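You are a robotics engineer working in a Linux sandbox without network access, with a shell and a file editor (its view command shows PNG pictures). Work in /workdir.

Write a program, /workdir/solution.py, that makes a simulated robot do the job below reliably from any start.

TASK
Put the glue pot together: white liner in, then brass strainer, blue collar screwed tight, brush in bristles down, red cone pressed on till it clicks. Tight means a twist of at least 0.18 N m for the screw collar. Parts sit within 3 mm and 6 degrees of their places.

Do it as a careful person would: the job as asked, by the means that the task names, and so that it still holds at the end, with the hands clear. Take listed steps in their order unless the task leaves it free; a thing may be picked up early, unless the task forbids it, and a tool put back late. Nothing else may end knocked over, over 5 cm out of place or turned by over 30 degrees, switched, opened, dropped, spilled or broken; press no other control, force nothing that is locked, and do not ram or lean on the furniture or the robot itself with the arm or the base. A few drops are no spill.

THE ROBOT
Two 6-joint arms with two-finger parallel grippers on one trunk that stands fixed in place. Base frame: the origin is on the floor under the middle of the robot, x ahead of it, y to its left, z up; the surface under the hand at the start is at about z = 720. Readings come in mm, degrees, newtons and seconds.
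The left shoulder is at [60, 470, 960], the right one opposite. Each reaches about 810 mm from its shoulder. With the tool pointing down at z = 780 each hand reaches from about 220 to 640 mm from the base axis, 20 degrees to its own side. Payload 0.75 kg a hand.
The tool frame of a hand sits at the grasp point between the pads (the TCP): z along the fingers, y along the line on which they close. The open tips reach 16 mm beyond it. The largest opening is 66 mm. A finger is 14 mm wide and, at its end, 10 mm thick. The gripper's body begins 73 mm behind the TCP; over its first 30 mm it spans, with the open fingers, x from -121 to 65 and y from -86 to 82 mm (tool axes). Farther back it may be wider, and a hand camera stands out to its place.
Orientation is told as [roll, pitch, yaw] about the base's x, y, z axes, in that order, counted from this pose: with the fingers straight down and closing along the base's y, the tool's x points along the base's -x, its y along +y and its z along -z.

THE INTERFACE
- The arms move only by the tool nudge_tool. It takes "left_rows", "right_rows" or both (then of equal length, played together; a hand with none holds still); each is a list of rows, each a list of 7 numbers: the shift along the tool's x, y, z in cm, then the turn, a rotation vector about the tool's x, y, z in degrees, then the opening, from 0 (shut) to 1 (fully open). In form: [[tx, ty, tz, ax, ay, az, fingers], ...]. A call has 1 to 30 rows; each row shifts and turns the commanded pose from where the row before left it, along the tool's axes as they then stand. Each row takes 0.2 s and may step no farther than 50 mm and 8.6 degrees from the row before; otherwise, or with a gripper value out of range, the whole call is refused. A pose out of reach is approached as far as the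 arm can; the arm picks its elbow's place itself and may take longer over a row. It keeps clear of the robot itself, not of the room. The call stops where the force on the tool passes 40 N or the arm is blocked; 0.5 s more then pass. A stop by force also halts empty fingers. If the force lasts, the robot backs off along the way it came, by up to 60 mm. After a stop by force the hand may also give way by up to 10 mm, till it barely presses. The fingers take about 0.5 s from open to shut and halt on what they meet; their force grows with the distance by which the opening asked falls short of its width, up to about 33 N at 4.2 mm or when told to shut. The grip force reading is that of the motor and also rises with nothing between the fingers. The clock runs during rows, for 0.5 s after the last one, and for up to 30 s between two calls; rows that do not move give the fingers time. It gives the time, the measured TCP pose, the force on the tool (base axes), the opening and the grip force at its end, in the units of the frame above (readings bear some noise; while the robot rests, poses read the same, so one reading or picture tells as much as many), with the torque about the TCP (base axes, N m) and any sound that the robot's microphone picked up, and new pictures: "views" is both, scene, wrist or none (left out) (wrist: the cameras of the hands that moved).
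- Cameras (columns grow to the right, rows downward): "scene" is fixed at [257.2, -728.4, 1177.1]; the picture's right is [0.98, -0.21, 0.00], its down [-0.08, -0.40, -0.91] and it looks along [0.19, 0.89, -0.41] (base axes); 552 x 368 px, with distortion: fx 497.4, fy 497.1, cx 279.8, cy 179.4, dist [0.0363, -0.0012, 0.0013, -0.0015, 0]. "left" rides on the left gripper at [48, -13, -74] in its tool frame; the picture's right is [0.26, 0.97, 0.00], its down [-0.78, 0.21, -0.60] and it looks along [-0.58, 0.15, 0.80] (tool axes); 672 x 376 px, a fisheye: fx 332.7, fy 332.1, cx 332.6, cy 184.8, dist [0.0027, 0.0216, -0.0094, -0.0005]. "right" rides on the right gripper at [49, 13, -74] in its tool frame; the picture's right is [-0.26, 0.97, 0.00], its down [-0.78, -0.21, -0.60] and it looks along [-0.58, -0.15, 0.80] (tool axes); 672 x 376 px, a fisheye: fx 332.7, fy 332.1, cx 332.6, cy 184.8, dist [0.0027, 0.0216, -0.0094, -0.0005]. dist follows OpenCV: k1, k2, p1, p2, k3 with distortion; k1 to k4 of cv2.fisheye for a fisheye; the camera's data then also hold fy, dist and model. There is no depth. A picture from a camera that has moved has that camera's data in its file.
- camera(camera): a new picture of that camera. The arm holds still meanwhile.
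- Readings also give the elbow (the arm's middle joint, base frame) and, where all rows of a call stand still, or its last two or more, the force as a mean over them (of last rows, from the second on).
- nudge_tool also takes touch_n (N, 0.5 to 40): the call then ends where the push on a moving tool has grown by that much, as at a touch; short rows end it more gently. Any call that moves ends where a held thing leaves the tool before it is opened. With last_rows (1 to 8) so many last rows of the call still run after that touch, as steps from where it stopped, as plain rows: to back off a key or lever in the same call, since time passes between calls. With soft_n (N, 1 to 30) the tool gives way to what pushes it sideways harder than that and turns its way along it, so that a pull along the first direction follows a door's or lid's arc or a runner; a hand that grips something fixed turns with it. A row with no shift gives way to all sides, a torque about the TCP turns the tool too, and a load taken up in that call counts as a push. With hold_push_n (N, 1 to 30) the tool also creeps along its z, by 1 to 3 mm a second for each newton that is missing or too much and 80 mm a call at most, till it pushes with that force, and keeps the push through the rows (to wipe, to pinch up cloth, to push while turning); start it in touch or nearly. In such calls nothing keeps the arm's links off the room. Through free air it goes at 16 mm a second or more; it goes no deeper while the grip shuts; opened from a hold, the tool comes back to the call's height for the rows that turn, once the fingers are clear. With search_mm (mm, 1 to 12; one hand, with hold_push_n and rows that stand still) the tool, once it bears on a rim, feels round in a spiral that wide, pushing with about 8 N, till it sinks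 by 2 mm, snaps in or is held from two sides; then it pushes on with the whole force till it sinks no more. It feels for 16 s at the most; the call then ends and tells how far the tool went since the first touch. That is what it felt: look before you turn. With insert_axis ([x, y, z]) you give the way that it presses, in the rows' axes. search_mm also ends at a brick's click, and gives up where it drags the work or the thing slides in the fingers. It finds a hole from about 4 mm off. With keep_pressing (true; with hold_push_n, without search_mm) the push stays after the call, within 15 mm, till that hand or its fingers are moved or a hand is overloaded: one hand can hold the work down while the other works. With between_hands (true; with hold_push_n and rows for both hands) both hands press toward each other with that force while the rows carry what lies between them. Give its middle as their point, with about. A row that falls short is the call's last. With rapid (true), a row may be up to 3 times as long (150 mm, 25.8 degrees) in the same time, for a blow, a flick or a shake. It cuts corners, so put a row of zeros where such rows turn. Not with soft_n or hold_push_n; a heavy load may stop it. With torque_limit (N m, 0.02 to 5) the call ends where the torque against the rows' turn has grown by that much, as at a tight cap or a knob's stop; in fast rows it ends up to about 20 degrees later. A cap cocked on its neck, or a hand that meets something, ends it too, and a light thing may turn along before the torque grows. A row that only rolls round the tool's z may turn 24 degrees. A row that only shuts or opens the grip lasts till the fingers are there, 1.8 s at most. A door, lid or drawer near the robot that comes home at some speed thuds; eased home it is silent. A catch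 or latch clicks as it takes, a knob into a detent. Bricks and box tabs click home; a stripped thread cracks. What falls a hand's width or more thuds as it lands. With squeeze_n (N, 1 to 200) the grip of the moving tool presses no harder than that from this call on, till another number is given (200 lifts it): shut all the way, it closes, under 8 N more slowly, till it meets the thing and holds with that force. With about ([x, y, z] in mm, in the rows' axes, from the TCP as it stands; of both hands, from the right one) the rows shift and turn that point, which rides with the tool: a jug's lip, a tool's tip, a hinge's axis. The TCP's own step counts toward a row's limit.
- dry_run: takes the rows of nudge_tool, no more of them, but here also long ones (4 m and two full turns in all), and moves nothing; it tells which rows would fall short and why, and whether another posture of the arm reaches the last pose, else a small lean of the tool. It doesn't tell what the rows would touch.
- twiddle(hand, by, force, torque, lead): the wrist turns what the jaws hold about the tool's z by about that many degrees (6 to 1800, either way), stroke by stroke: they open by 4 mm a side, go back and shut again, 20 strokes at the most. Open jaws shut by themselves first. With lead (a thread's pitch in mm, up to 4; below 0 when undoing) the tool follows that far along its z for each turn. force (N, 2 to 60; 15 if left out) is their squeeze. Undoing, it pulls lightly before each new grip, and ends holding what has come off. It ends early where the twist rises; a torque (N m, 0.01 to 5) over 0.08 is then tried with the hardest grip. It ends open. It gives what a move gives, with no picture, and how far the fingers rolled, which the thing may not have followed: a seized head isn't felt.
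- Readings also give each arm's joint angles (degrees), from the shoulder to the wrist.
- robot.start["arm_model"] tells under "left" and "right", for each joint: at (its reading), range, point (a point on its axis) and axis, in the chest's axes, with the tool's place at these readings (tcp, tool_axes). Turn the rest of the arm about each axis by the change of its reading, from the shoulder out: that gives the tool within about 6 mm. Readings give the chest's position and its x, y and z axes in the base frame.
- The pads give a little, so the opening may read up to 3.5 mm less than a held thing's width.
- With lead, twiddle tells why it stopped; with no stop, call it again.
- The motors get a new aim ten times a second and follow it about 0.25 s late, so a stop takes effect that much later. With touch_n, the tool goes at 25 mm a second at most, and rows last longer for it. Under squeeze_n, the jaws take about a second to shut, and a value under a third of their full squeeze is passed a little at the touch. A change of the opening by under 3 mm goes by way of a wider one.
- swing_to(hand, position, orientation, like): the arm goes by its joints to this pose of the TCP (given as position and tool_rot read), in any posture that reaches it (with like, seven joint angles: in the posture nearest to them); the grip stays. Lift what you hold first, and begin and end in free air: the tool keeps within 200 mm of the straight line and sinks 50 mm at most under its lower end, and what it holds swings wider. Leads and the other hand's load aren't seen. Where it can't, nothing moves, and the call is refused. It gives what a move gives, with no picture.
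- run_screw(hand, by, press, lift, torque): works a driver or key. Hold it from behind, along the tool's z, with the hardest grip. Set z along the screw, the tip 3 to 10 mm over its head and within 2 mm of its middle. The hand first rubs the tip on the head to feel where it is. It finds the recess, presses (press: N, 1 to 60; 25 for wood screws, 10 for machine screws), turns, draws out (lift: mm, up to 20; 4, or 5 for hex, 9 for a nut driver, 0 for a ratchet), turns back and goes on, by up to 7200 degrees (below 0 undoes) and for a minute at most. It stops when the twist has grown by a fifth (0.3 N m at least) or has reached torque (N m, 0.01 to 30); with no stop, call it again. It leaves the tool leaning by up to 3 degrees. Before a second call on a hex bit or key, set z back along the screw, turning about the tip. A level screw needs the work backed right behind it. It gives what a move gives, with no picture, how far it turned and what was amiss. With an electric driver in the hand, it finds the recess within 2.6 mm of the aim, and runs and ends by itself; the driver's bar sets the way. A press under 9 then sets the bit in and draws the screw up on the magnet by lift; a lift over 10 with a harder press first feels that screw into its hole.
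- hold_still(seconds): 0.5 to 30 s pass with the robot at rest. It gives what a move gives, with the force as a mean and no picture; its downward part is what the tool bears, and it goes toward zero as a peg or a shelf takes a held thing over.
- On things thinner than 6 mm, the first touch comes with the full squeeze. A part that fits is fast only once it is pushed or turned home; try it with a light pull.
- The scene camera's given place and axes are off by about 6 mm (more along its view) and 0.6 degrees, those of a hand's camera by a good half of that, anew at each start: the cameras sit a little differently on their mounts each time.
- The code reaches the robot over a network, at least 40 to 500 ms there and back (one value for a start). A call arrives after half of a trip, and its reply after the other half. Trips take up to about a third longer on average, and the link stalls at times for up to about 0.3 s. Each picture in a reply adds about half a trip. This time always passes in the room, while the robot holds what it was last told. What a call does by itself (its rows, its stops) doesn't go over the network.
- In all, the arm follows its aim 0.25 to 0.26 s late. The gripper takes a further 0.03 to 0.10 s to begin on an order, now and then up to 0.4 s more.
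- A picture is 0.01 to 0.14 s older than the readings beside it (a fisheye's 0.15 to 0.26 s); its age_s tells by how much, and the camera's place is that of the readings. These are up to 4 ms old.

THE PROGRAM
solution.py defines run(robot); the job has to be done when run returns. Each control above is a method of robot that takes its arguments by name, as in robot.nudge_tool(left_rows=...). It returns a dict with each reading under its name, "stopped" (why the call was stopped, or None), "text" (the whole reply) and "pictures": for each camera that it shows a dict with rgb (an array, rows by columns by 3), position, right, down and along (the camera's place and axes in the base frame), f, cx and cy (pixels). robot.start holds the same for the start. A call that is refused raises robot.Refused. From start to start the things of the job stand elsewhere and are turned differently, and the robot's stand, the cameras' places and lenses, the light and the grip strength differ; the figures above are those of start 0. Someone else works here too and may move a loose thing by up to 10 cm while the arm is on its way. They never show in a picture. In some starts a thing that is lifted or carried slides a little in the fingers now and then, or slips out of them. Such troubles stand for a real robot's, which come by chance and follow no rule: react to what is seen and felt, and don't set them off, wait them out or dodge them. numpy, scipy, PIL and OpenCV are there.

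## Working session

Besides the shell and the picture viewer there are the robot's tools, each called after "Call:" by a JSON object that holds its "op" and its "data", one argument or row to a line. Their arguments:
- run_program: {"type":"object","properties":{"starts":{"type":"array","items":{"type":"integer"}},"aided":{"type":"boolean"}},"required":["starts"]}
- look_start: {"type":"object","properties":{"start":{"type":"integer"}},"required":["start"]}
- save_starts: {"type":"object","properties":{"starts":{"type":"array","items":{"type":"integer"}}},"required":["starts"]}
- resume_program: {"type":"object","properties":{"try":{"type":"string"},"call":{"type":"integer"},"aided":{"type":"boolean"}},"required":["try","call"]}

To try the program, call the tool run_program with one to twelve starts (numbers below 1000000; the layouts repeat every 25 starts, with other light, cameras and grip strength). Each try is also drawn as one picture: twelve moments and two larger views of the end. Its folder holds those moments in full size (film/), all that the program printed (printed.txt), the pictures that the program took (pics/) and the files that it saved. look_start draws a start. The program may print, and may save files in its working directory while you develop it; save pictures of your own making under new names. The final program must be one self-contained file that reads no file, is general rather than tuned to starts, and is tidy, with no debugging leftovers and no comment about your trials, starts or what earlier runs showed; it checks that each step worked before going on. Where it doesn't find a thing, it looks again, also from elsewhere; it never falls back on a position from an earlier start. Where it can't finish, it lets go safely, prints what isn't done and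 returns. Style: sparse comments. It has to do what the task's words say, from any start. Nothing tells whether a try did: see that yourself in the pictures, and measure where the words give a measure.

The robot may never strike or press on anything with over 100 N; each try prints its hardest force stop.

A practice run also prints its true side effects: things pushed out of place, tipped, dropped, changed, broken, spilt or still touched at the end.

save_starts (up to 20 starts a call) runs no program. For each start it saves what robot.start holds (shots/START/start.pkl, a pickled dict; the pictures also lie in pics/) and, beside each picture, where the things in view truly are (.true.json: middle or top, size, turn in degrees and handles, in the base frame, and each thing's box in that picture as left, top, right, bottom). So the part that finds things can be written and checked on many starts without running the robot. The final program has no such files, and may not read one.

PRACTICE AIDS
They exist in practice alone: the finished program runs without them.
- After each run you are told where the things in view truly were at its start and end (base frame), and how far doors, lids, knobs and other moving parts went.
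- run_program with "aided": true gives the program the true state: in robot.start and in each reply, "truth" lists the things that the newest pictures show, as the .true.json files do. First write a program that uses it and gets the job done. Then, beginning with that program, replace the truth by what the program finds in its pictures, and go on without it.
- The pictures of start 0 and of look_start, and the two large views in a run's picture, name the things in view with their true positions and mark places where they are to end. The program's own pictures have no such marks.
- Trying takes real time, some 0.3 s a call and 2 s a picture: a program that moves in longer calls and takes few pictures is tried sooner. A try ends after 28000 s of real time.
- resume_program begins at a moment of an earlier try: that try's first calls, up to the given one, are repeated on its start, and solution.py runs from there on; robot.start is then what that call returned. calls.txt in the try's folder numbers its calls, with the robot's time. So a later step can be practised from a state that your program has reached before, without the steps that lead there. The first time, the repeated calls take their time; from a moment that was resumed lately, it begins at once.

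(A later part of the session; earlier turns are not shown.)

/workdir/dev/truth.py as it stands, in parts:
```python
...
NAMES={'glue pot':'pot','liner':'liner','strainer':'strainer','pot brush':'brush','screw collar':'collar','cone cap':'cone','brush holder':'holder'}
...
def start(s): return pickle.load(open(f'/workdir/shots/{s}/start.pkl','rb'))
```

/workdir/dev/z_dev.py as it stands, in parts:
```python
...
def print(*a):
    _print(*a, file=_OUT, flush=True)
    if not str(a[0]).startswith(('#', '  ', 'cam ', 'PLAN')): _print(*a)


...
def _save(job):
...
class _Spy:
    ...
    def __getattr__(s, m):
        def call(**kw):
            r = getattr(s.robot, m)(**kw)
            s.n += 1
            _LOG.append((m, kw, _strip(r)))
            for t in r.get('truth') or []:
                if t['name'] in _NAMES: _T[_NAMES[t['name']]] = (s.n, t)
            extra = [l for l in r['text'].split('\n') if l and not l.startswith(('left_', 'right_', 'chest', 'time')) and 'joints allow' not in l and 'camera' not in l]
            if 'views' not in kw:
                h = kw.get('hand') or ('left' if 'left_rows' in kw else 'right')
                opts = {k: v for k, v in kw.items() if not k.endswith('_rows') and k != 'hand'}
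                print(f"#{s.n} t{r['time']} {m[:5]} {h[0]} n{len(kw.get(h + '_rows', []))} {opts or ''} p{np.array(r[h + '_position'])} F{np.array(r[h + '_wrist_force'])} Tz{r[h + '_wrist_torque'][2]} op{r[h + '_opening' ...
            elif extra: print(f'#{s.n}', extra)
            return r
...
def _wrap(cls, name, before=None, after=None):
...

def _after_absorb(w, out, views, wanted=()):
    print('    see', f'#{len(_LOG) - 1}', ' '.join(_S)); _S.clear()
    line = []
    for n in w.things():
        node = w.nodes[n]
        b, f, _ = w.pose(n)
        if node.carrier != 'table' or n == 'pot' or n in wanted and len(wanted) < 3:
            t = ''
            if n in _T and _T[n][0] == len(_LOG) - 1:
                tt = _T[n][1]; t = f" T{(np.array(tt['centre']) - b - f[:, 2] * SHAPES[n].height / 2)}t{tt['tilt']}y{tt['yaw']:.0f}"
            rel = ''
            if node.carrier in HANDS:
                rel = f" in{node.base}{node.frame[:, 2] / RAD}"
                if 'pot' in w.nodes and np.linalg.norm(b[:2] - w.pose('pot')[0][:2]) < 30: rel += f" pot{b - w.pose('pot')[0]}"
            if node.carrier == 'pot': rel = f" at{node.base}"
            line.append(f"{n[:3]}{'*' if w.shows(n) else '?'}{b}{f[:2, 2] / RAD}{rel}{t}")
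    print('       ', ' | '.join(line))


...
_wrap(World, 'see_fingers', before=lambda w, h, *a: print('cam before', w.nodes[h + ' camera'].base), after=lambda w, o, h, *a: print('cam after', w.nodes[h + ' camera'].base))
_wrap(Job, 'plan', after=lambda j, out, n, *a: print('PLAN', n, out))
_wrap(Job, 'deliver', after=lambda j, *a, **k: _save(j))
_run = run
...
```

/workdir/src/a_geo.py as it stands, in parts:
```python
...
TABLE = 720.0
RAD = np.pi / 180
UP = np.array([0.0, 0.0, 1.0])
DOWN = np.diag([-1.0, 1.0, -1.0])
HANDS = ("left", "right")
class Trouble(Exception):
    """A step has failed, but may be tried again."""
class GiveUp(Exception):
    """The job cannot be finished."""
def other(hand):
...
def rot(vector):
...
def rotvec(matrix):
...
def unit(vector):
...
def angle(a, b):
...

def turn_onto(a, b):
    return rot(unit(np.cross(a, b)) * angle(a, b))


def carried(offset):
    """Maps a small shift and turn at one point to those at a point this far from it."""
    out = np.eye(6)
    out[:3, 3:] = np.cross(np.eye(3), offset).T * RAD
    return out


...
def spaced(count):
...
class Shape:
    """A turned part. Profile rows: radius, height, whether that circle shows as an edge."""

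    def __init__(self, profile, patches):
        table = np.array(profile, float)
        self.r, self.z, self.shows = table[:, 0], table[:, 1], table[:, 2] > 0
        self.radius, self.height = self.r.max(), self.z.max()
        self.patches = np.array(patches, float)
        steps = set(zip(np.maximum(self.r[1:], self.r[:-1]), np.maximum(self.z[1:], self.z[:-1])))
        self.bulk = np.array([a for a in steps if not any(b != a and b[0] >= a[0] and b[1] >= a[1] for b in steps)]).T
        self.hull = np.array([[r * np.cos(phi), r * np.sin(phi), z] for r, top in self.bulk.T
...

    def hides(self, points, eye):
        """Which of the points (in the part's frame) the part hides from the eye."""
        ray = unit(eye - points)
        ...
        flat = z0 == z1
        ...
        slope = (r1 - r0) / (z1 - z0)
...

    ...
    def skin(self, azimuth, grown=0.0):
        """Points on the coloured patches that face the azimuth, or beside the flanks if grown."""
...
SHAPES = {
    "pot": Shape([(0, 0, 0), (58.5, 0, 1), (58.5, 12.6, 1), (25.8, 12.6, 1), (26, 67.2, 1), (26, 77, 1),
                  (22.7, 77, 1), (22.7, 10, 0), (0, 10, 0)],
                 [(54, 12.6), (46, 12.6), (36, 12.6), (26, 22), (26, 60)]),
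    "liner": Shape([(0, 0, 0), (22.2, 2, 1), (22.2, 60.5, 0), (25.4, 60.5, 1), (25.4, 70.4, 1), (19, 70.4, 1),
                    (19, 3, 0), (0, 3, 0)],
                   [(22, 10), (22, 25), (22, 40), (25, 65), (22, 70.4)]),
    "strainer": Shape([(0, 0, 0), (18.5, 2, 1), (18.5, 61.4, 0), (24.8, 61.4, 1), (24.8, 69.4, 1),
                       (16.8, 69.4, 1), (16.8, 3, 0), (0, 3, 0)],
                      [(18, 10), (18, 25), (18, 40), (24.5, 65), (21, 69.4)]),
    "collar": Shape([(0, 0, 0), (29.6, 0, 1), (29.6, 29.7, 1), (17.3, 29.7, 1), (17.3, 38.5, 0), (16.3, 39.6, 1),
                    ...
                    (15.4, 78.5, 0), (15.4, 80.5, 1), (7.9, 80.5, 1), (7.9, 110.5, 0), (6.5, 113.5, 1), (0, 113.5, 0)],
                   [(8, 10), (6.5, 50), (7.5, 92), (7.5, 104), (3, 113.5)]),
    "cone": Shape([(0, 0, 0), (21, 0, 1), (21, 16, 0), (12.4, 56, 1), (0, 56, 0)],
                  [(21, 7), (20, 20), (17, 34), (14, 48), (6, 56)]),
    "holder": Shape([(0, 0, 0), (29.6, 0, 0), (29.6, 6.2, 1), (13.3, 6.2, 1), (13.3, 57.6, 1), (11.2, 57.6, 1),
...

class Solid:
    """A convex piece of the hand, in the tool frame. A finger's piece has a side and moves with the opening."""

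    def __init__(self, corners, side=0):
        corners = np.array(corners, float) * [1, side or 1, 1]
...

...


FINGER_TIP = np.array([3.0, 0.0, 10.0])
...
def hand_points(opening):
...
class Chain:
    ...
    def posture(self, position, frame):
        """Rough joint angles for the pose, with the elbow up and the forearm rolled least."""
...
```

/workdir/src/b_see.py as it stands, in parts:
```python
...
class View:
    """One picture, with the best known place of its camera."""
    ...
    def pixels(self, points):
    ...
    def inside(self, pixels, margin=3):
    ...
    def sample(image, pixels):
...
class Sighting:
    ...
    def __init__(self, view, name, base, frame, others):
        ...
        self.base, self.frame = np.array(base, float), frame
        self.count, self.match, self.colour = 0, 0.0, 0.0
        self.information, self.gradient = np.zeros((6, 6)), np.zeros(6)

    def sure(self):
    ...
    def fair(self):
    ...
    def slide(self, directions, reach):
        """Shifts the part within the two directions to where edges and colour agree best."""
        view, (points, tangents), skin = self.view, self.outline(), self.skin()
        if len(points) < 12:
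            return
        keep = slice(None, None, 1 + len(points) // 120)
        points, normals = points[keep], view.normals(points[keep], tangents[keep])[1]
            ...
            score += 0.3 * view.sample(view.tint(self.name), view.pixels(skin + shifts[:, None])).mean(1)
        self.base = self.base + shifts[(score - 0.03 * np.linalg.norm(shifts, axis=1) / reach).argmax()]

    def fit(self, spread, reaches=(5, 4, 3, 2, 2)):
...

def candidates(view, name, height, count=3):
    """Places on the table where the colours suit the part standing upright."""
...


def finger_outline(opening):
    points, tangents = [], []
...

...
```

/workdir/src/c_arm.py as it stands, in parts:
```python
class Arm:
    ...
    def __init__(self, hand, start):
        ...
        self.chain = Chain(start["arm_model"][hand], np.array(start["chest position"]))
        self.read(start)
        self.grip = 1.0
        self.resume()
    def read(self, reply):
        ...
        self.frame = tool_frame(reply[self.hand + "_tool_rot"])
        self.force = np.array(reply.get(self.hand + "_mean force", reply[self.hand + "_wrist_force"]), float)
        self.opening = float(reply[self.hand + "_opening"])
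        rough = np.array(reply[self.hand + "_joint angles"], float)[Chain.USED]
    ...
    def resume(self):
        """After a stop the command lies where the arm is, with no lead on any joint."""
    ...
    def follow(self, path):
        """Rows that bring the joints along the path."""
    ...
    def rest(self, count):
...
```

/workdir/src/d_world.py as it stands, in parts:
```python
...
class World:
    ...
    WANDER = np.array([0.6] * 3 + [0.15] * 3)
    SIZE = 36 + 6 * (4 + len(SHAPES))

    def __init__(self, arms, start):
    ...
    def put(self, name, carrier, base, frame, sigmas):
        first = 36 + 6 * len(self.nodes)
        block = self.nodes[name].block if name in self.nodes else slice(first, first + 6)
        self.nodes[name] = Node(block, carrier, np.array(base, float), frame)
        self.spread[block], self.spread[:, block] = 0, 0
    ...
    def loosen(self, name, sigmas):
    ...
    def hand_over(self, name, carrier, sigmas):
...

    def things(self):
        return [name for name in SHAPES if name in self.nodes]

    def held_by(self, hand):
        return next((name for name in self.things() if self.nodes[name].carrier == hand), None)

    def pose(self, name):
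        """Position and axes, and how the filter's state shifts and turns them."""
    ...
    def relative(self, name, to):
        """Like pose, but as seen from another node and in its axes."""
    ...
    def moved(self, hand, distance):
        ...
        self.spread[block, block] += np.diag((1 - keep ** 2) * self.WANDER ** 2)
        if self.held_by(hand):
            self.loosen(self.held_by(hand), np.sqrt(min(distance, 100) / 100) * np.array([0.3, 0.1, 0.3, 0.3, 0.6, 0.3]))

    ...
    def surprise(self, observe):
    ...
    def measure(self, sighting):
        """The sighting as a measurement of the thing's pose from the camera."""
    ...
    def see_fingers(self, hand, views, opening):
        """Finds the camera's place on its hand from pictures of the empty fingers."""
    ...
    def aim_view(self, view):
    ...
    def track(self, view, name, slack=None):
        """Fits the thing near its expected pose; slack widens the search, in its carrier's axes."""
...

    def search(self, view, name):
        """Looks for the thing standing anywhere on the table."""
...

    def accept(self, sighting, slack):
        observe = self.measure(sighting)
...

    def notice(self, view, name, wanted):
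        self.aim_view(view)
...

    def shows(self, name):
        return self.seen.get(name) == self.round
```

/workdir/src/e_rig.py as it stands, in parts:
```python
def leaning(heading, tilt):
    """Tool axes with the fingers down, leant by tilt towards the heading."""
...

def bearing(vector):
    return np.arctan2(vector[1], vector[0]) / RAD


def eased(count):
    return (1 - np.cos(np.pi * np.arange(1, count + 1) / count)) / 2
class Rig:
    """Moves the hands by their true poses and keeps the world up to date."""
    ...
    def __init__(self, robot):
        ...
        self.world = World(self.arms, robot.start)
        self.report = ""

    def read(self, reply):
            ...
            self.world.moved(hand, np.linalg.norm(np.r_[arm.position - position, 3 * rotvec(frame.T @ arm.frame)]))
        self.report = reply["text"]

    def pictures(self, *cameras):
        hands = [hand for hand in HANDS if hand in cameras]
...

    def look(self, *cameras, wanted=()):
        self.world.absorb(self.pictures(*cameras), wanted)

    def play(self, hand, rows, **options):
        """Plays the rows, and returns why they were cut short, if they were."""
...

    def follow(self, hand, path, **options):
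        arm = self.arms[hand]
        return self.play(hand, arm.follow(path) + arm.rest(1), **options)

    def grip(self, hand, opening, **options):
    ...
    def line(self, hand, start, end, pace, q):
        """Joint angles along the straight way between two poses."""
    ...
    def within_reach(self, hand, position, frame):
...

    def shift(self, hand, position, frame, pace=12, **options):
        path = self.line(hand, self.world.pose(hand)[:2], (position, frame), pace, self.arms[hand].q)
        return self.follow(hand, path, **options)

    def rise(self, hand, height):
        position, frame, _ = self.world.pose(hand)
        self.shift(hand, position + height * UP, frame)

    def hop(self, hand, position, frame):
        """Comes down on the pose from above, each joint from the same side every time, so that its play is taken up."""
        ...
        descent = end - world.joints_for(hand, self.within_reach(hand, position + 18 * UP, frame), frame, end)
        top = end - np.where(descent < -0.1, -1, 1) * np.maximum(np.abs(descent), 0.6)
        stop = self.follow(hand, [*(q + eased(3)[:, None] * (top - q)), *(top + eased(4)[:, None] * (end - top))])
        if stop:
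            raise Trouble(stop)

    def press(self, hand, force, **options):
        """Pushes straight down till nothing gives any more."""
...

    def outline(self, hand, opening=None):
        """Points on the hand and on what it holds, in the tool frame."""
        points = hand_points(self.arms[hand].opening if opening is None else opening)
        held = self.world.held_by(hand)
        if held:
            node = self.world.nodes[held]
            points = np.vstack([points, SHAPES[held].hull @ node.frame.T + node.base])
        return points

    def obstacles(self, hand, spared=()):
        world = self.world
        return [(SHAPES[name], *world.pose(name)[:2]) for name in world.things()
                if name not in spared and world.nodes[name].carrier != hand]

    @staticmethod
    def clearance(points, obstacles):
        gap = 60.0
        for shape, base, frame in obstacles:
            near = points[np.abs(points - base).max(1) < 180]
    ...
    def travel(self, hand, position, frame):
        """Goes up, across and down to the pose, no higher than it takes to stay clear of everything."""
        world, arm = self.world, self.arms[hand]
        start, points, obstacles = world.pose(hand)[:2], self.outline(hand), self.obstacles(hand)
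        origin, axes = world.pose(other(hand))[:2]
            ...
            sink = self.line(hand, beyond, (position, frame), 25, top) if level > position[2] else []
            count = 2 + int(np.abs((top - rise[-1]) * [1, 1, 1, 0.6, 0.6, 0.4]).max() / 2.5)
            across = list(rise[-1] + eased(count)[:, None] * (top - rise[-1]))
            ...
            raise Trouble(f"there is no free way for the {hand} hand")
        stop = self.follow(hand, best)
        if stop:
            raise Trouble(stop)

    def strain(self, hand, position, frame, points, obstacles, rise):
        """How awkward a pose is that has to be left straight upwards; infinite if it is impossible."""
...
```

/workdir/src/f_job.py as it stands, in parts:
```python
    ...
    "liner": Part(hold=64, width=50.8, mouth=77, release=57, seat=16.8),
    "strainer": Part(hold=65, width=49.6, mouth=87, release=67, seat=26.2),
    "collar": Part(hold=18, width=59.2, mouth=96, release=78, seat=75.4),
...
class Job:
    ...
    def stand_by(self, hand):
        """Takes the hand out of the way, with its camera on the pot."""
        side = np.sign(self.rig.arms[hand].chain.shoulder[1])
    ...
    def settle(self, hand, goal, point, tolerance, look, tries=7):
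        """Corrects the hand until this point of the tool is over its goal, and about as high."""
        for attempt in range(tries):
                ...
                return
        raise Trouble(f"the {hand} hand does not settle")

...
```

```bash
cd /workdir && mkdir -p bak && cp -r src bak/src_a && python - <<'EOF'
p='src/a_geo.py'; s=open(p).read()
s=s.replace('''def carried(offset):''','''def axes_along(axis, side):
    across = unit(side - (side @ axis) * axis)
    return np.column_stack([np.cross(across, axis), across, axis])


def carried(offset):''')
s=s.replace('''    def __init__(self, profile, patches):
        table''','''    def __init__(self, profile, patches, slope=0):
        table''')
s=s.replace('''        self.patches = np.array(patches, float)
''','''        self.patches, self.slope = np.array(patches, float), slope
''')
s=s.replace('''    """A turned part. Profile rows: radius, height, whether that circle shows as an edge."""
''','''    """A turned part. Profile rows: radius, height, whether that circle shows as an edge. Slope: of its axis when lying."""
''')
s=s.replace('''    def hides(self, points, eye):
        """Which of the points (in the part's''','''    def lying(self, heading):
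        return rot([0, 0, heading]) @ rot([0, 90 - self.slope, 0])

    def resting(self, place, frame):
        """Where the foot is when the part rests with these axes on the place."""
        axis = frame[:, 2]
        return place - axis * [1, 1, 0] * self.height / 2 + (self.r * np.hypot(*axis[:2]) - self.z * axis[2]).max() * UP

    def hides(self, points, eye):
        """Which of the points (in the part's''')
s=s.replace("(25, 65), (22, 70.4)]),","(25, 65), (22, 70.4)], slope=3),")
s=s.replace("(24.5, 65), (21, 69.4)]),","(24.5, 65), (21, 69.4)], slope=6),")
s=s.replace("(7.5, 104), (3, 113.5)]),","(7.5, 104), (3, 113.5)], slope=5),")
s=s.replace("(14, 48), (6, 56)]),","(14, 48), (6, 56)], slope=-12),")
s=s.replace("}\n\nclass Solid","}\n\n\nclass Solid")
open(p,'w').write(s)

p='src/b_see.py'; s=open(p).read()
s=s.replace('''        self.count, self.match, self.colour = 0, 0.0, 0.0
''','''        self.count, self.match, self.colour, self.promise = 0, 0.0, 0.0, 0.0
''')
s=s.replace('''        if len(points) < 12:
            return
        keep''','''        if len(points) < 12:
            return self
        keep''')
s=s.replace('''        self.base = self.base + shifts[(score - 0.03 * np.linalg.norm(shifts, axis=1) / reach).argmax()]
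''','''        score -= 0.03 * np.linalg.norm(shifts, axis=1) / reach
        self.base, self.promise = self.base + shifts[score.argmax()], score.max()
        return self
''')
a=s.index('def candidates'); b=s.index('def finger_outline')
s=s[:a]+'''def candidates(view, name, height, upright):
    """Places on the table where the colours suit the part."""
    shape, step = SHAPES[name], 5
    xs, ys = np.arange(160, 780, step), np.arange(-560, 580, step)
    places = np.stack(np.meshgrid(xs, ys, [height], indexing="ij"), -1).reshape(-1, 3)
    usable = np.flatnonzero(view.inside(view.pixels(places + [0, 0, shape.height / 2]), -15))
    if not len(usable):
        return []
    towards = view.eye - places[usable]
    azimuth, tint = np.arctan2(towards[:, 1], towards[:, 0]), cv2.GaussianBlur(view.tint(name), (0, 0), 1.5)
    if upright:
        on, beside = shape.skin(azimuth), shape.skin(azimuth, 14)
    else:
        ring = np.c_[np.cos(2 * np.pi * spaced(12)), np.sin(2 * np.pi * spaced(12)), np.zeros(12)]
        on, beside = (ring * size + 0.9 * shape.radius * UP for size in (0.6 * shape.radius, 75))
    on, beside = view.pixels(places[usable, None] + on), view.pixels(places[usable, None] + beside)
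    score = np.zeros(len(places), np.float32)
    score[usable] = ((view.sample(tint, on) * view.inside(on, 0)).mean(1)
                     - (0.3 if name == "pot" else 0.8) * view.sample(tint, beside).mean(1))
    score, found = score.reshape(len(xs), len(ys)), []
    while len(found) < 3 and score.max() > 0.2:
        i, j = np.unravel_index(score.argmax(), score.shape)
        found.append(np.array([xs[i], ys[j], height], float))
        score[np.hypot(xs[:, None] - xs[i], ys - ys[j]) < 35] = 0
    return found


'''+s[b:]
open(p,'w').write(s)

p='src/d_world.py'; s=open(p).read()
s=s.replace('''    SIZE = 36 + 6 * (4 + len(SHAPES))
''','''    NAMES = ["table", "scene camera", "left camera", "right camera", *SHAPES]
    SIZE = 36 + 6 * len(NAMES)
''')
s=s.replace('''        first = 36 + 6 * len(self.nodes)
        block = self.nodes[name].block if name in self.nodes else slice(first, first + 6)
''','''        first = 36 + 6 * self.NAMES.index(name)
        block = slice(first, first + 6)
''')
s=s.replace('''    def things(self):
        return [name for name in SHAPES if name in self.nodes]

    def held_by(self, hand):
        return next((name for name in self.things() if self.nodes[name].carrier == hand), None)
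''','''    def set_down(self, name, base, frame, doubt):
        """Notes that the thing rests on the table about here."""
        shape, axis = SHAPES[name], frame[:, 2]
        place, lies = (base + axis * shape.height / 2) * [1, 1, 0], abs(axis[2]) < 0.7
        frame = shape.lying(bearing(axis)) if lies else np.eye(3) if axis[2] > 0 else DOWN
        self.put(name, "table", shape.resting(place, frame), frame,
                 [doubt, doubt] + ([1, 2, 2, 20] if lies else [0.1] * 4))

    def forget(self, name):
        self.nodes.pop(name, None)
        self.seen.pop(name, None)

    def carrier(self, name):
        return self.nodes[name].carrier if name in self.nodes else None

    def things(self):
        return [name for name in SHAPES if name in self.nodes]

    def carried_by(self, carrier):
        return [name for name in self.things() if self.carrier(name) == carrier]
''')
s=s.replace('''        if self.held_by(hand):
            self.loosen(self.held_by(hand), np.sqrt''','''        for name in self.carried_by(hand):
            self.loosen(name, np.sqrt''')
a=s.index('    def search'); b=s.index('    def accept')
s=s[:a]+'''    def search(self, view, name, fallen):
        """Looks for the thing anywhere on the table: standing, or also lying and upside down."""
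        shape, height, level, found = SHAPES[name], self.pose("table")[0][2], np.eye(3)[:2], []
        for place in candidates(view, name, height, True):
            for frame in (np.eye(3), DOWN)[:1 + fallen]:
                sighting = self.sighting(view, name, shape.resting(place, frame), frame).slide(level, 16)
                found.append(sighting.fit(np.diag([10, 10, 10, 3, 3, 1.0]) ** 2))
        for place in candidates(view, name, height, False) if fallen else ():
            guesses = [self.sighting(view, name, shape.resting(place, frame), frame).slide(level, 0.4 * shape.height + 5)
                       for frame in map(shape.lying, range(0, 360, 15))]
            for sighting in sorted(guesses, key=lambda s: -s.promise)[:4]:
                found.append(sighting.fit(np.diag([10, 10, 5, 3, 3, 10.0]) ** 2, (8, 6, 4, 3, 2, 2)))
        return max((s for s in found if s.sure()), key=lambda s: s.match, default=None)

'''+s[b:]
a=s.index('    def notice'); b=s.index('    def shows')
s=s[:a]+'''    def notice(self, view, name, wanted, fallen):
        self.aim_view(view)
        carrier = self.carrier(name)
        sighting = self.track(view, name) if carrier else None
        if carrier in HANDS:
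            slack = [5, 0.5, 6, 2, 8, 2]
            if not sighting.sure() and carrier == view.camera:
                sighting = max(sighting, self.track(view, name, slack), key=lambda s: s.match)
            return sighting.fair() and self.accept(sighting, slack)
        if carrier == "pot":
            return sighting.fair() and self.accept(sighting, [1, 1, 5, 2, 2, 0])
        if carrier:
            stands = abs(sighting.frame[2, 2]) > 0.7
            if sighting.fair() and self.accept(sighting, [40, 40, 0, 0, 0, 0] if stands else [20, 20, 1, 1, 1, 15]):
                return True
            if not wanted and sighting.count < 40:
                return False
        sighting = self.search(view, name, wanted and fallen)
        if not sighting:
            return False
        if not carrier or self.surprise(self.measure(sighting)) > 4.5:
            self.set_down(name, sighting.base, sighting.frame, 80)
        return self.accept(sighting, np.zeros(6))

    def absorb(self, views, wanted=(), fallen=False):
        self.round += 1
        for name in self.carried_by("table"):
            self.loosen(name, [0.1, 0.1, 0, 0, 0, 0])
        for view in views:
            for name in sorted(SHAPES, key=lambda name: self.carrier(name) not in HANDS):
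                self.notice(view, name, name in wanted, fallen)

'''+s[b:]
open(p,'w').write(s)

p='src/e_rig.py'; s=open(p).read()
s=s.replace('''def bearing(vector):
    return np.arctan2(vector[1], vector[0]) / RAD


''','')
s=s.replace('''        self.report = ""
''','''        self.clicks = 0
''')
s=s.replace('''        self.report = reply["text"]
''','''        self.clicks += "click" in reply["text"]
''')
s=s.replace('''    def look(self, *cameras, wanted=()):
        self.world.absorb(self.pictures(*cameras), wanted)
''','''    def look(self, *cameras, wanted=(), fallen=False):
        self.world.absorb(self.pictures(*cameras), wanted, fallen)
''')
s=s.replace('''    def follow(self, hand, path, **options):
        arm = self.arms[hand]
        return self.play(hand, arm.follow(path) + arm.rest(1), **options)
''','''    def follow(self, hand, path):
        arm = self.arms[hand]
        stop = self.play(hand, arm.follow(path) + arm.rest(1))
        if stop:
            raise Trouble(stop)
''')
s=s.replace('''    def shift(self, hand, position, frame, pace=12, **options):
        path = self.line(hand, self.world.pose(hand)[:2], (position, frame), pace, self.arms[hand].q)
        return self.follow(hand, path, **options)
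''','''    def shift(self, hand, position, frame, pace=8):
        self.follow(hand, self.line(hand, self.world.pose(hand)[:2], (position, frame), pace, self.arms[hand].q))
''')
s=s.replace("self.shift(hand, position + height * UP, frame)","self.shift(hand, position + height * UP, frame, 12)")
s=s.replace('''np.maximum(np.abs(descent), 0.6)
        stop = self.follow(hand, [*(q + eased(3)[:, None] * (top - q)), *(top + eased(4)[:, None] * (end - top))])
        if stop:
            raise Trouble(stop)
''','''np.maximum(np.abs(descent), 0.45)
        count = 3 + int(np.abs(top - q).max() / 3)
        self.follow(hand, [*(q + eased(count)[:, None] * (top - q)), *(top + eased(4)[:, None] * (end - top))])
''')
a=s.index('    def press'); b=s.index('    def outline')
s=s[:a]+'''    def press(self, hand, force, way, **options):
        """Pushes straight down, for long enough to go this far."""
        arm, down = self.arms[hand], [float(v) for v in -self.world.pose(hand)[1][2]]
        self.play(hand, arm.rest(min(30, 6 + int(way / 3))), hold_push_n=force, insert_axis=down, **options)
        arm.resume()

    def roll(self, hand, turn, pace, **options):
        """Turns the tool about its own axis, and returns why that was cut short, if it was."""
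        arm, count = self.arms[hand], int(np.ceil(abs(turn) / pace))
        stop = self.play(hand, [[0, 0, 0, 0, 0, float(turn / count), arm.grip]] * count, **options)
        arm.resume()
        return stop

'''+s[b:]
s=s.replace('''        held = self.world.held_by(hand)
        if held:
            node = self.world.nodes[held]
            points = np.vstack([points, SHAPES[held].hull @ node.frame.T + node.base])
''','''        for name in self.world.carried_by(hand):
            node = self.world.nodes[name]
            points = np.vstack([points, SHAPES[name].hull @ node.frame.T + node.base])
''')
s=s.replace('''    def obstacles(self, hand, spared=()):''','''    def obstacles(self, spared=()):''')
s=s.replace("if name not in spared and world.nodes[name].carrier != hand]","if name not in spared and world.carrier(name) not in HANDS]")
s=s.replace("self.obstacles(hand)","self.obstacles()")
s=s.replace('''        stop = self.follow(hand, best)
        if stop:
            raise Trouble(stop)
''','''        self.follow(hand, best)
''')
s=s.replace("[1, 1, 1, 0.6, 0.6, 0.4]","[1, 1, 1, 0.6, 0.6, 0.3]")
s=s.replace('''    def outline(self, hand, opening=None):''','''    def outline(self, hand):''')
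s=s.replace("points = hand_points(self.arms[hand].opening if opening is None else opening)","points = hand_points(max(self.arms[hand].opening, 66 * self.arms[hand].grip))")
open(p,'w').write(s)

p='src/a_geo.py'; s=open(p).read()
s=s.replace('''def turn_onto(a, b):''','''def bearing(vector):
    return np.arctan2(vector[1], vector[0]) / RAD


def turn_onto(a, b):''')
open(p,'w').write(s)
p='src/c_arm.py'; s=open(p).read()
s=s.replace('''        self.force = np.array(reply.get(self.hand + "_mean force", reply[self.hand + "_wrist_force"]), float)
''','''        self.twist = float(reply[self.hand + "_wrist_torque"][2])
''')
open(p,'w').write(s)
EOF
cat > src/f_plan.py <<'EOF'
Part = namedtuple("Part", "hold width mouth seat")
# The height at which a part is held, its width there, and its foot's height over the pot's as it enters and sits.
PARTS = {
    "pot": Part(hold=55, width=52, mouth=0, seat=0),
    "liner": Part(hold=63, width=50.8, mouth=77, seat=16.8),
    "strainer": Part(hold=64, width=49.6, mouth=87.2, seat=26.2),
    "collar": Part(hold=17, width=59.2, mouth=95.6, seat=69.5),
    "brush": Part(hold=97, width=15.8, mouth=109.1, seat=30.6),
    "cone": Part(hold=15, width=42, mouth=144.1, seat=99.2),
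}
THREAD = 6.0
GRIP = np.array([3.0, 0.0, 6.0])
TILTS = [*range(-150, 0, 10), *range(0, 155, 5)]


def grasp(name, tilt):
    """Foot and axis of a part in the frame of a tool that holds it at this angle to its axis."""
    axis = -np.array([np.sin(tilt * RAD), 0, np.cos(tilt * RAD)])
    hold = PARTS[name].hold if abs(tilt) <= 110 else min(PARTS[name].hold, SHAPES[name].height - 24)
    return GRIP - hold * axis, axis


def wide_open(name):
    return min(66, PARTS[name].width + 20)


def holding_pose(held, base, axis, near):
    """The tool pose closest to near that brings a held part's foot to base and its axis along axis."""
    axes = turn_onto(near @ held[1], axis) @ near
    return base - axes @ held[0], axes


class Planner:
    """Chooses hands, grasps and resting places. A cost is infinite where a thing cannot be done."""

    def __init__(self, rig):
        self.rig, self.world = rig, rig.world

    def handiest(self, name, hand, held, base, axis, rise=60, spared=()):
        """The cost and the tool axes of the best way to hold the part at this pose."""
        lies, side = abs(axis[2]) < 0.7, np.array([0.0, 1.0, 0.0])
        first = axes_along(axis, np.cross(UP, axis) if lies else side) @ axes_along(held[1], side).T
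        frames = [rot(roll * axis) @ first for roll in range(0, 360, 180 if lies else 10)]
        frames = [frame for frame in frames if frame[2, 2] < -0.47]
        if not frames:
            return np.inf, None
        points, obstacles = hand_points(wide_open(name)), self.rig.obstacles([name, *spared])
        costs = [self.rig.strain(hand, base - frame @ held[0], frame, points, obstacles, rise)
                 + angle(frame[:, 2], -UP) / 2 for frame in frames]
        return min(costs), frames[np.argmin(costs)]

    def at_pot(self, name, hand, held):
        part, spared = PARTS[name], ["pot", *self.world.carried_by("pot")]
        return self.handiest(name, hand, held, self.world.pose("pot")[0] + part.seat * UP, UP,
                             part.mouth + 25 - part.seat, spared)

    def costs(self, name, pose=None, spared=()):
        """The cost of each hand and grasp, with the part at this pose or else in the pot."""
        def cost(hand, held):
            return self.handiest(name, hand, held, *pose, spared=spared) if pose else self.at_pot(name, hand, held)
        return np.array([[cost(hand, grasp(name, tilt))[0] + 5 * (tilt < 0) for tilt in TILTS] for hand in HANDS])

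    def free_places(self, name, count):
        obstacles, found = self.rig.obstacles([name]), []
        places = [self.world.pose("table")[0] + [x, y, 0] for x in range(290, 520, 20) for y in range(-240, 260, 20)]
        room = [self.rig.clearance(place + [[0, 0, 5], [0, 0, 40]], obstacles, 85) - abs(place[1]) / 6 - place[0] / 20
                for place in places]
        for k in np.argsort(room)[::-1]:
            if len(found) < count and all(np.linalg.norm(places[k] - place) > 70 for place in found):
                found.append(places[k])
        return found

    def stopovers(self, name, frames):
        """Poses on the table where the part is clear of everything else."""
        shape, obstacles = SHAPES[name], self.rig.obstacles([name])
        poses = [(shape.resting(place, frame), frame) for place in self.free_places(name, 6) for frame in frames]
        return [(base, frame[:, 2]) for base, frame in poses
                if self.rig.clearance(shape.hull @ frame.T + base, obstacles) > 12]

    def detours(self, name):
        """Batches of stopovers, first standing and then lying, each with its grasps' costs and that of the rest."""
        final = self.costs(name)
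        for frames in ([np.eye(3)], [SHAPES[name].lying(heading) for heading in range(0, 360, 30)]):
            tables = [(pose, self.costs(name, pose)) for pose in self.stopovers(name, frames)]
            yield [(pose, costs, (costs + final).min()) for pose, costs in tables]

    def choose(self, name, costs, spared=()):
        """The hand, the part's pose in it and the tool axes for the cheapest grasp."""
        k, j = np.unravel_index(costs.argmin(), costs.shape)
        held, (base, frame, _) = grasp(name, TILTS[j]), self.world.pose(name)
        return HANDS[k], held, self.handiest(name, HANDS[k], held, base, frame[:, 2], spared=spared)[1]

    def pickup(self, name):
        base, frame, _ = self.world.pose(name)
        here = self.costs(name, (base, frame[:, 2]))
        if here.min() < np.inf:
            direct = here + self.costs(name)
            if direct.min() < np.inf:
                return self.choose(name, direct)
            for batch in self.detours(name):
                totals = [here + costs + rest for _, costs, rest in batch]
                if min(map(np.min, totals), default=np.inf) < np.inf:
                    return self.choose(name, min(totals, key=np.min))
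        raise Trouble(f"no hand can bring the {name} to the pot")

    def stopover(self, name, hand, held):
        for batch in self.detours(name):
            options = [(*self.handiest(name, hand, held, *pose), rest, pose) for pose, _, rest in batch]
            best = min(options, key=lambda option: option[0] + option[2], default=None)
            if best and best[0] + best[2] < np.inf:
                return best[3], best[1]
        raise Trouble(f"there is no place for the {name} on its way")

    def upright_hand(self, pot):
        """The hand that can stand straight over a pot at this place, if any."""
        top = pot + (PARTS["cone"].seat + SHAPES["cone"].height + 30) * UP
        stretch, hand = min((self.rig.arms[hand].chain.stretch(top - 40 * UP, DOWN), hand) for hand in HANDS)
        return hand if stretch < self.rig.REACH else None

    def pot_place(self):
        """The nearest place with room to spare for a hand straight over it, to which the pot can be slid."""
        pot, obstacles = self.world.pose("pot")[0], self.rig.obstacles(["pot", *self.world.carried_by("pot")])
        for distance in range(10, 200, 5):
            ways = [rot([0, 0, heading])[:, 0] for heading in range(0, 360, 10)]
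            options = [(min(self.rig.clearance(SHAPES["pot"].hull + pot + share * distance * way, obstacles)
                            for share in (0.3, 0.6, 1.1)), k)
                       for k, way in enumerate(ways) if self.upright_hand(pot + (distance - 6) * way)]
            if options and max(options)[0] > 8:
                return pot + distance * ways[max(options)[1]]
        raise Trouble("there is no room for the pot within reach")


EOF
cat > src/g_job.py <<'EOF'
class Job:
    def __init__(self, robot):
        self.rig = Rig(robot)
        self.world, self.planner = self.rig.world, Planner(self.rig)
        self.start = [View(camera, picture) for camera, picture in robot.start["pictures"].items()]
        self.turned, self.cocked = 0.0, False

    def survey(self):
        rig, world = self.rig, self.world
        world.absorb(sorted(self.start, key=lambda view: view.camera != "scene"))
        for hand in HANDS:
            side = rig.arms[hand].side
            views = [view for view in self.start if view.camera == hand]
            rig.travel(hand, np.array([330, 300 * side, 1050]), leaning(0, -35))
            views += rig.pictures(hand)
            rig.travel(hand, np.array([370, 200 * side, 990]), leaning(-40 * side, 0))
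            views += rig.pictures(hand)
            world.absorb(views[-1:], SHAPES)
            world.see_fingers(hand, views, rig.arms[hand].opening)
            self.stand_by(hand)
            rig.look(hand, wanted=SHAPES)

    def stand_by(self, hand):
        """Takes the hand out of the way, with its camera on the pot."""
        side = self.rig.arms[hand].side
        pot = self.world.pose("pot")[0] if "pot" in self.world.nodes else np.array([450, 0, TABLE])
        position = np.array([360, side * max(370, side * pot[1] + 300), 990])
        towards = pot + 50 * UP - position
        tilt = np.clip(np.arctan2(np.hypot(*towards[:2]) + 60, 60 - towards[2]) / RAD - 38, 0, 25)
        if np.linalg.norm(self.world.pose(hand)[0] - position) > 40:
            self.rig.travel(hand, position, leaning(bearing(towards), tilt))

    def find(self, name):
        """Looks for a thing from one place after another."""
        rig, world = self.rig, self.world
        rig.look(*HANDS, "scene", wanted=[name], fallen=name != "pot")
        for (x, y, heading, tilt), hand in product(LOOKOUTS, HANDS):
            if world.shows(name):
                return
            if not world.carried_by(hand):
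                side = rig.arms[hand].side
                self.stand_by(other(hand))
                rig.travel(hand, np.array([x, y * side, 1000]), leaning(heading * side, tilt))
                rig.look(hand, "scene", wanted=[name], fallen=name != "pot")
        if not world.shows(name):
            raise GiveUp(f"the {name} is nowhere to be seen")

    def expect(self, name, place, *cameras):
        """Makes sure that a thing on the table is still about where it was."""
        rig, world = self.rig, self.world
        rig.look(*cameras, wanted=[name])
        if not world.shows(name):
            rig.look(*HANDS, "scene", wanted=[name])
        if not world.shows(name):
            self.lost = name
            raise Trouble(f"the {name} does not show")
        if np.linalg.norm(world.pose(name)[0] - place) > 15:
            raise Trouble(f"the {name} has moved")

    def check_hold(self, hand):
        for name in self.world.carried_by(hand):
            if self.rig.arms[hand].opening < 0.5 * PARTS[name].width:
                self.world.forget(name)
                raise Trouble(f"the {name} has slipped out")

    def miss(self, hand, pose, point):
        """How far a point of the tool is off its goal, across and in height, and how far the tool leans."""
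        (position, frame), (at, axes, _) = pose, self.world.pose(hand)
        miss = position + frame @ point - at - axes @ point
        return np.hypot(*miss[:2]), abs(miss[2]), np.hypot(*rotvec(frame @ axes.T)[:2])

    def settle(self, hand, goal, point, tolerance, look):
        """Corrects the hand until this point of the tool is over its goal, and about as high."""
        def near(allowed):
            return (np.array(self.miss(hand, goal(), point)) < allowed * np.array([1, 3, 0.8])).all()

        for attempt in range(8):
            self.rig.hop(hand, *goal())
            if near(tolerance + 0.25 * attempt):
                look()
                if near(tolerance + 0.25 * attempt + 0.3):
                    return
        raise Trouble(f"the {hand} hand does not settle")

    def seize(self, name, hand, held, near):
        """Comes down on the thing from above and shuts the fingers on it."""
        rig, world = self.rig, self.world
        base, frame, _ = world.pose(name)

        def goal(height):
            foot, axes, _ = world.pose(name)
            return holding_pose(held, foot + height * UP, axes[:, 2], near)

        def look():
            self.expect(name, base, hand)

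        self.stand_by(other(hand))
        top = max((SHAPES[part].hull @ world.pose(part)[1][2]).max() + world.pose(part)[0][2]
                  for part in [name, *world.carried_by(name)])
        above = top + 6 - (hand_points(0) @ near[2]).min() - goal(0)[0][2]
        above = min(above, top + 18 - goal(0)[0][2] - near[2] @ GRIP)
        rig.arms[hand].grip = wide_open(name) / 66
        position, axes = goal(above + 20)
        rig.travel(hand, rig.within_reach(hand, position - 70 * axes[:, 2] * [1, 1, 0], axes), axes)
        look()
        self.settle(hand, lambda: goal(above), GRIP, 1.5, look)
        rig.shift(hand, *goal(0))
        look()
        if max(self.miss(hand, goal(0), GRIP)[:2]) > 4:
            rig.shift(hand, *goal(0))
        if max(self.miss(hand, goal(0), GRIP)[:2]) > 6:
            raise Trouble(f"the fingers do not get round the {name}")
        rig.grip(hand, 0)
        if not 0.6 * PARTS[name].width < rig.arms[hand].opening < PARTS[name].width + 9:
            rig.grip(hand, wide_open(name))
            raise Trouble(f"the fingers have missed the {name}")

    def pick(self, name):
        rig, world = self.rig, self.world
        hand, held, near = self.planner.pickup(name)
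        self.seize(name, hand, held, near)
        world.hand_over(name, hand, [1.5, 0.5, 1.5, 1.5, 2, 1.5])
        rig.rise(hand, 25)
        rig.look(hand)

    def let_go(self, name, hand):
        self.rig.grip(hand, wide_open(name))

    def put_down(self, name, hand, pose, near):
        rig, world = self.rig, self.world

        def goal(height):
            return holding_pose(self.held(name), pose[0] + height * UP, pose[1], near)

        rig.travel(hand, *goal(30))
        rig.look(hand)
        self.check_hold(hand)
        self.settle(hand, lambda: goal(6), self.held(name)[0], 3, lambda: None)
        rig.press(hand, 2, 8)
        self.check_hold(hand)
        world.set_down(name, *world.pose(name)[:2], 4)
        self.let_go(name, hand)
        rig.rise(hand, 50)
        rig.look(hand, wanted=[name])

    def held(self, name):
        node = self.world.nodes[name]
        return node.base, node.frame[:, 2]

    def seating(self, name):
        """How far the part is above its seat and off the pot's axis, and how far it leans."""
        base, frame, _ = self.world.relative(name, "pot")
        return base[2] - PARTS[name].seat, np.hypot(*base[:2]), angle(frame[:, 2], UP)

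    def insert(self, name, hand, near):
        rig, world, part = self.rig, self.world, PARTS[name]
        place = world.pose("pot")[0]

        def goal(height):
            base, frame, _ = world.pose("pot")
            return holding_pose(self.held(name), base + height * frame[:, 2], frame[:, 2], near)

        def look():
            self.expect("pot", place, hand, other(hand))
            self.check_hold(hand)

        def settle(height, tolerance):
            self.settle(hand, lambda: goal(height), self.held(name)[0], tolerance, look)

        self.stand_by(other(hand))
        rig.travel(hand, *goal(part.mouth + 30))
        look()
        settle(part.mouth + 7, 1.1 if name != "cone" else 2)
        if name in ("brush", "cone"):
            low = part.seat + (6 if name == "brush" else 16)
            rig.shift(hand, *goal(low + 20))
            settle(low, 0.9)
            rig.press(hand, 2 if name == "brush" else 5, 16)
        else:
            rig.press(hand, 4, part.mouth + 7 - part.seat)
            if self.seating(name)[0] > 15:
                rig.press(hand, 6, 0, search_mm=4)
        look()
        height, offset, _ = self.seating(name)
        if height > 18 or offset > 5:
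            rig.shift(hand, *goal(part.mouth + 15))
            raise Trouble(f"the {name} does not go in")
        self.let_go(name, hand)
        loose = {"collar": THREAD, "cone": height}.get(name, 0)
        world.put(name, "pot", (part.seat + loose) * UP, np.eye(3), [0.8, 0.8, 1, 0.7, 0.7, 0.1])
        rig.rise(hand, 30)
        rig.look(other(hand), "scene", wanted=["pot"])

    def deliver(self, name):
        hand = self.world.carrier(name)
        self.check_hold(hand)
        cost, near = self.planner.at_pot(name, hand, self.held(name))
        if cost < np.inf:
            self.insert(name, hand, near)
        else:
            self.put_down(name, hand, *self.planner.stopover(name, hand, self.held(name)))

    def slide_pot(self, place):
        rig, world, spared = self.rig, self.world, self.world.carried_by("pot")
        costs = sum(self.planner.costs("pot", (base, UP), spared) for base in (world.pose("pot")[0], place))
        if costs.min() == np.inf:
            raise Trouble("no hand can slide the pot")
        hand, held, near = self.planner.choose("pot", costs, spared)
        self.seize("pot", hand, held, near)
        (position, axes, _), base = world.pose(hand), world.pose("pot")[0]
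        try:
            rig.shift(hand, position + place - base, axes, 4)
        finally:
            world.set_down("pot", base + world.pose(hand)[0] - position, np.eye(3), 4)
            self.let_go("pot", hand)
        rig.rise(hand, 70)
        self.expect("pot", place, hand, other(hand))

    def hover(self, hand, height, heading, tolerance):
        """Brings the hand straight over the pot, with its fingertips this high above the pot's foot."""
        place = self.world.pose("pot")[0]

        def goal(higher=0):
            return self.world.pose("pot")[0] + (height + higher + 16) * UP, leaning(heading, 0)

        def look():
            self.expect("pot", place, hand, other(hand))

        self.stand_by(other(hand))
        self.rig.travel(hand, self.rig.within_reach(hand, *goal(25)), goal()[1])
        self.settle(hand, goal, FINGER_TIP * UP, tolerance, look)
        return goal

    def stroke(self, hand):
        """Turns the collar by most of a turn while pressing the pot down. Returns the twist that it then bears."""
        rig, world, arm = self.rig, self.world, self.rig.arms[hand]
        top = PARTS["collar"].seat + self.seating("collar")[0] + 29.7
        sense = -1 if self.cocked else 1
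        heading = sense * 160 - arm.chain.posture(world.pose("pot")[0] + top * UP, DOWN)[5]
        arm.grip = 1.0
        goal = self.hover(hand, top + 7, heading, 1.0)
        rig.shift(hand, *goal(-28))
        rig.grip(hand, 0)
        before, twists = arm.q[5], [0.0]
        try:
            if abs(arm.opening - PARTS["collar"].width) > 5:
                raise Trouble("the fingers have missed the collar")
            if self.cocked:
                rig.roll(hand, -min(self.turned + 40, 300), 8, hold_push_n=3)
            else:
                quick = np.clip(850 - self.turned, 0, 300)
                stop = quick and rig.roll(hand, quick, 10, hold_push_n=8, torque_limit=0.2)
                stop = stop or (quick < 300 and rig.roll(hand, 300 - quick, 4, hold_push_n=8, torque_limit=0.2))
                while stop and len(twists) < 16 and twists[-1] < 0.4:
                    rig.roll(hand, 1, 0.5, hold_push_n=8)
                    twists.append(arm.twist)
        finally:
            self.turned = max(0.0, self.turned + before - arm.q[5])
            self.let_go("collar", hand)
        world.loosen("pot", [1.5, 1.5, 0, 0, 0, 0])
        world.nodes["collar"].base[2] -= (before - arm.q[5]) / 180
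        world.loosen("collar", [0.2, 0.2, 1, 0.5, 0.5, 0])
        rig.rise(hand, 35)
        rig.look(hand, other(hand), wanted=["pot"])
        return max(twists[-1] - 0.1, np.mean(twists[-3:]))

    def tighten(self, hand):
        twist = self.stroke(hand)
        height, _, lean = self.seating("collar")
        self.cocked = twist > 0.27 and (height > 2.5 or lean > 4)
        return twist > 0.27 and not self.cocked

    def push_home(self, name, hand, force):
        """Presses on the part's top with the fingertips."""
        rig, world, shape = self.rig, self.world, SHAPES[name]
        top = PARTS[name].seat + self.seating(name)[0] + shape.height
        rig.arms[hand].grip = (10 if name == "cone" else 2 * shape.radius - 12) / 66
        self.hover(hand, top + 7, bearing(world.pose("pot")[0] - rig.arms[hand].chain.shoulder), 1.2)
        rig.press(hand, force, 30)
        world.put(name, "pot", PARTS[name].seat * UP, np.eye(3), [0.8, 0.8, 1.5, 0.7, 0.7, 0.1])
        rig.rise(hand, 35)
        rig.look(hand, other(hand), "scene", wanted=["pot"])

    def advance(self, name):
        """Takes the next step with a part, and tells whether it now sits as it should."""
        world = self.world
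        for thing in ("pot", name):
            if thing not in world.nodes or thing == self.lost:
                self.find(thing)
                self.lost = None
        carrier, hand = world.carrier(name), self.planner.upright_hand(world.pose("pot")[0])
        if carrier in HANDS:
            self.deliver(name)
        elif not hand and (name == "collar" or (name == "cone" and carrier == "pot")):
            self.slide_pot(self.planner.pot_place())
        elif carrier == "table":
            self.pick(name)
        elif name == "collar":
            return self.tighten(hand)
        elif name == "cone" and not self.rig.clicks:
            self.push_home(name, hand, 15)
        else:
            return True
        return False

    def fit(self, name):
        troubles, self.lost, self.rig.clicks = 0, None, 0
        for _ in range(24):
            try:
                if self.advance(name):
                    return
            except Trouble as trouble:
                print(f"With the {name}: {trouble}.")
                troubles += 1
                if troubles > 7:
                    break
        raise GiveUp(f"the {name} does not get into its place")


LOOKOUTS = [(360, 370, -70, 15), (370, 200, -40, 0), (330, 250, 0, -35), (380, 100, 40, 0), (330, 100, -90, -10)]
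ORDER = ("liner", "strainer", "collar", "brush", "cone")


def run(robot):
    job = Job(robot)
    job.survey()
    for name in ORDER:
        job.fit(name)
    for hand in HANDS:
        job.stand_by(hand)
    job.rig.look(*HANDS, "scene")
EOF
rm src/f_job.py
python - <<'EOF'
p='/workdir/src/e_rig.py'; s=open(p).read()
s=s.replace('''    def clearance(points, obstacles):
        gap = 60.0
''','''    def clearance(points, obstacles, gap=60.0):
''')
open(p,'w').write(s)
p='/workdir/src/c_arm.py'; s=open(p).read()
s=s.replace('''        self.read(start)
''','''        self.side = np.sign(self.chain.shoulder[1])
        self.read(start)
''')
open(p,'w').write(s)
p='/workdir/dev/z_dev.py'; s=open(p).read()
s=s.replace("def _after_absorb(w, out, views, wanted=()):","def _after_absorb(w, out, views, wanted=(), fallen=False):")
s=s.replace("_wrap(Job, 'plan', after=lambda j, out, n, *a: print('PLAN', n, out))","""_wrap(Planner, 'choose', after=lambda j, out, n, c, *a: print('PLAN', n, out[0], 'tilt', TILTS[c.argmin() % len(TILTS)], 'cost', round(c.min()), 'heading', round(bearing(-out[2][:, 0]))))
_wrap(Job, 'miss', after=lambda j, out, *a: print('    miss', np.array(out)))
_wrap(Job, 'seating', after=lambda j, out, n: print('    seating', n, np.array(out)))
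for _m in 'find pick put_down insert slide_pot stroke push_home'.split():
    _wrap(Job, _m, before=lambda j, *a, _m=_m: print('STEP', _m, *[x for x in a if isinstance(x, str)]))""")
s=s.replace("_wrap(Job, 'deliver', after=lambda j, *a, **k: _save(j))","_wrap(Job, 'advance', after=lambda j, *a, **k: _save(j))")
s=s.replace("('#', '  ', 'cam ', 'PLAN')","('#', '  ', 'cam ', 'PLAN', 'STEP')")
s=s.replace("opts = {k: v for k, v in kw.items() if not k.endswith('_rows') and k != 'hand'}","opts = ' '.join(f'{k[:6]}={v}' for k, v in kw.items() if not k.endswith('_rows') and k not in ('hand', 'insert_axis'))")
s=s.replace("if node.carrier != 'table' or n == 'pot' or n in wanted and len(wanted) < 3:","if node.carrier in HANDS or n == 'pot' or n in wanted and len(wanted) < 3 or n in w.carried_by('pot')[-1:]:")
open(p,'w').write(s)
EOF
./build.sh z_dev; cat dev/lib.py dev/p0.py | head -70
```

```text
import sys,glob,pickle,types
src=''.join(open(f).read() for f in sorted(glob.glob('/workdir/src/[a-y]_*.py')))
exec(compile(src,'core','exec'))
from truth import *
np.set_printoptions(suppress=True,precision=2,linewidth=200)
def paint(im,v,pts,col=(255,0,255),s=2):
    for p in v.pixels(pts):cv2.circle(im,(int((p[0]+.5)*s*16-8),int((p[1]+.5)*s*16-8)),12,col,-1,cv2.LINE_AA,4)
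def big(v,s=2):return cv2.resize(np.clip(255*(v.image/255)**.75,0,255).astype(np.uint8)[:,:,::-1],None,fx=s,fy=s,interpolation=cv2.INTER_CUBIC)
from lib import *
import time
class R:pass
for s in range(25):
    r=R();r.start=start(s);j=Job(r);T=start_truth(s)
    for n in SHAPES:
        if n in T:j.world.put(n,'table',[*T[n]['centre'][:2],0],np.eye(3),[1]*6)
    t=time.time();out=[]
    for n in PARTS:
        try:out.append(f'{n[:3]} {j.plan(n)}')
        except GiveUp:out.append(n+' NONE')
        j.world.put(n,'pot',PARTS[n].seat*UP,np.eye(3),[1]*6)
    print(s,out,round(time.time()-t,1))
```

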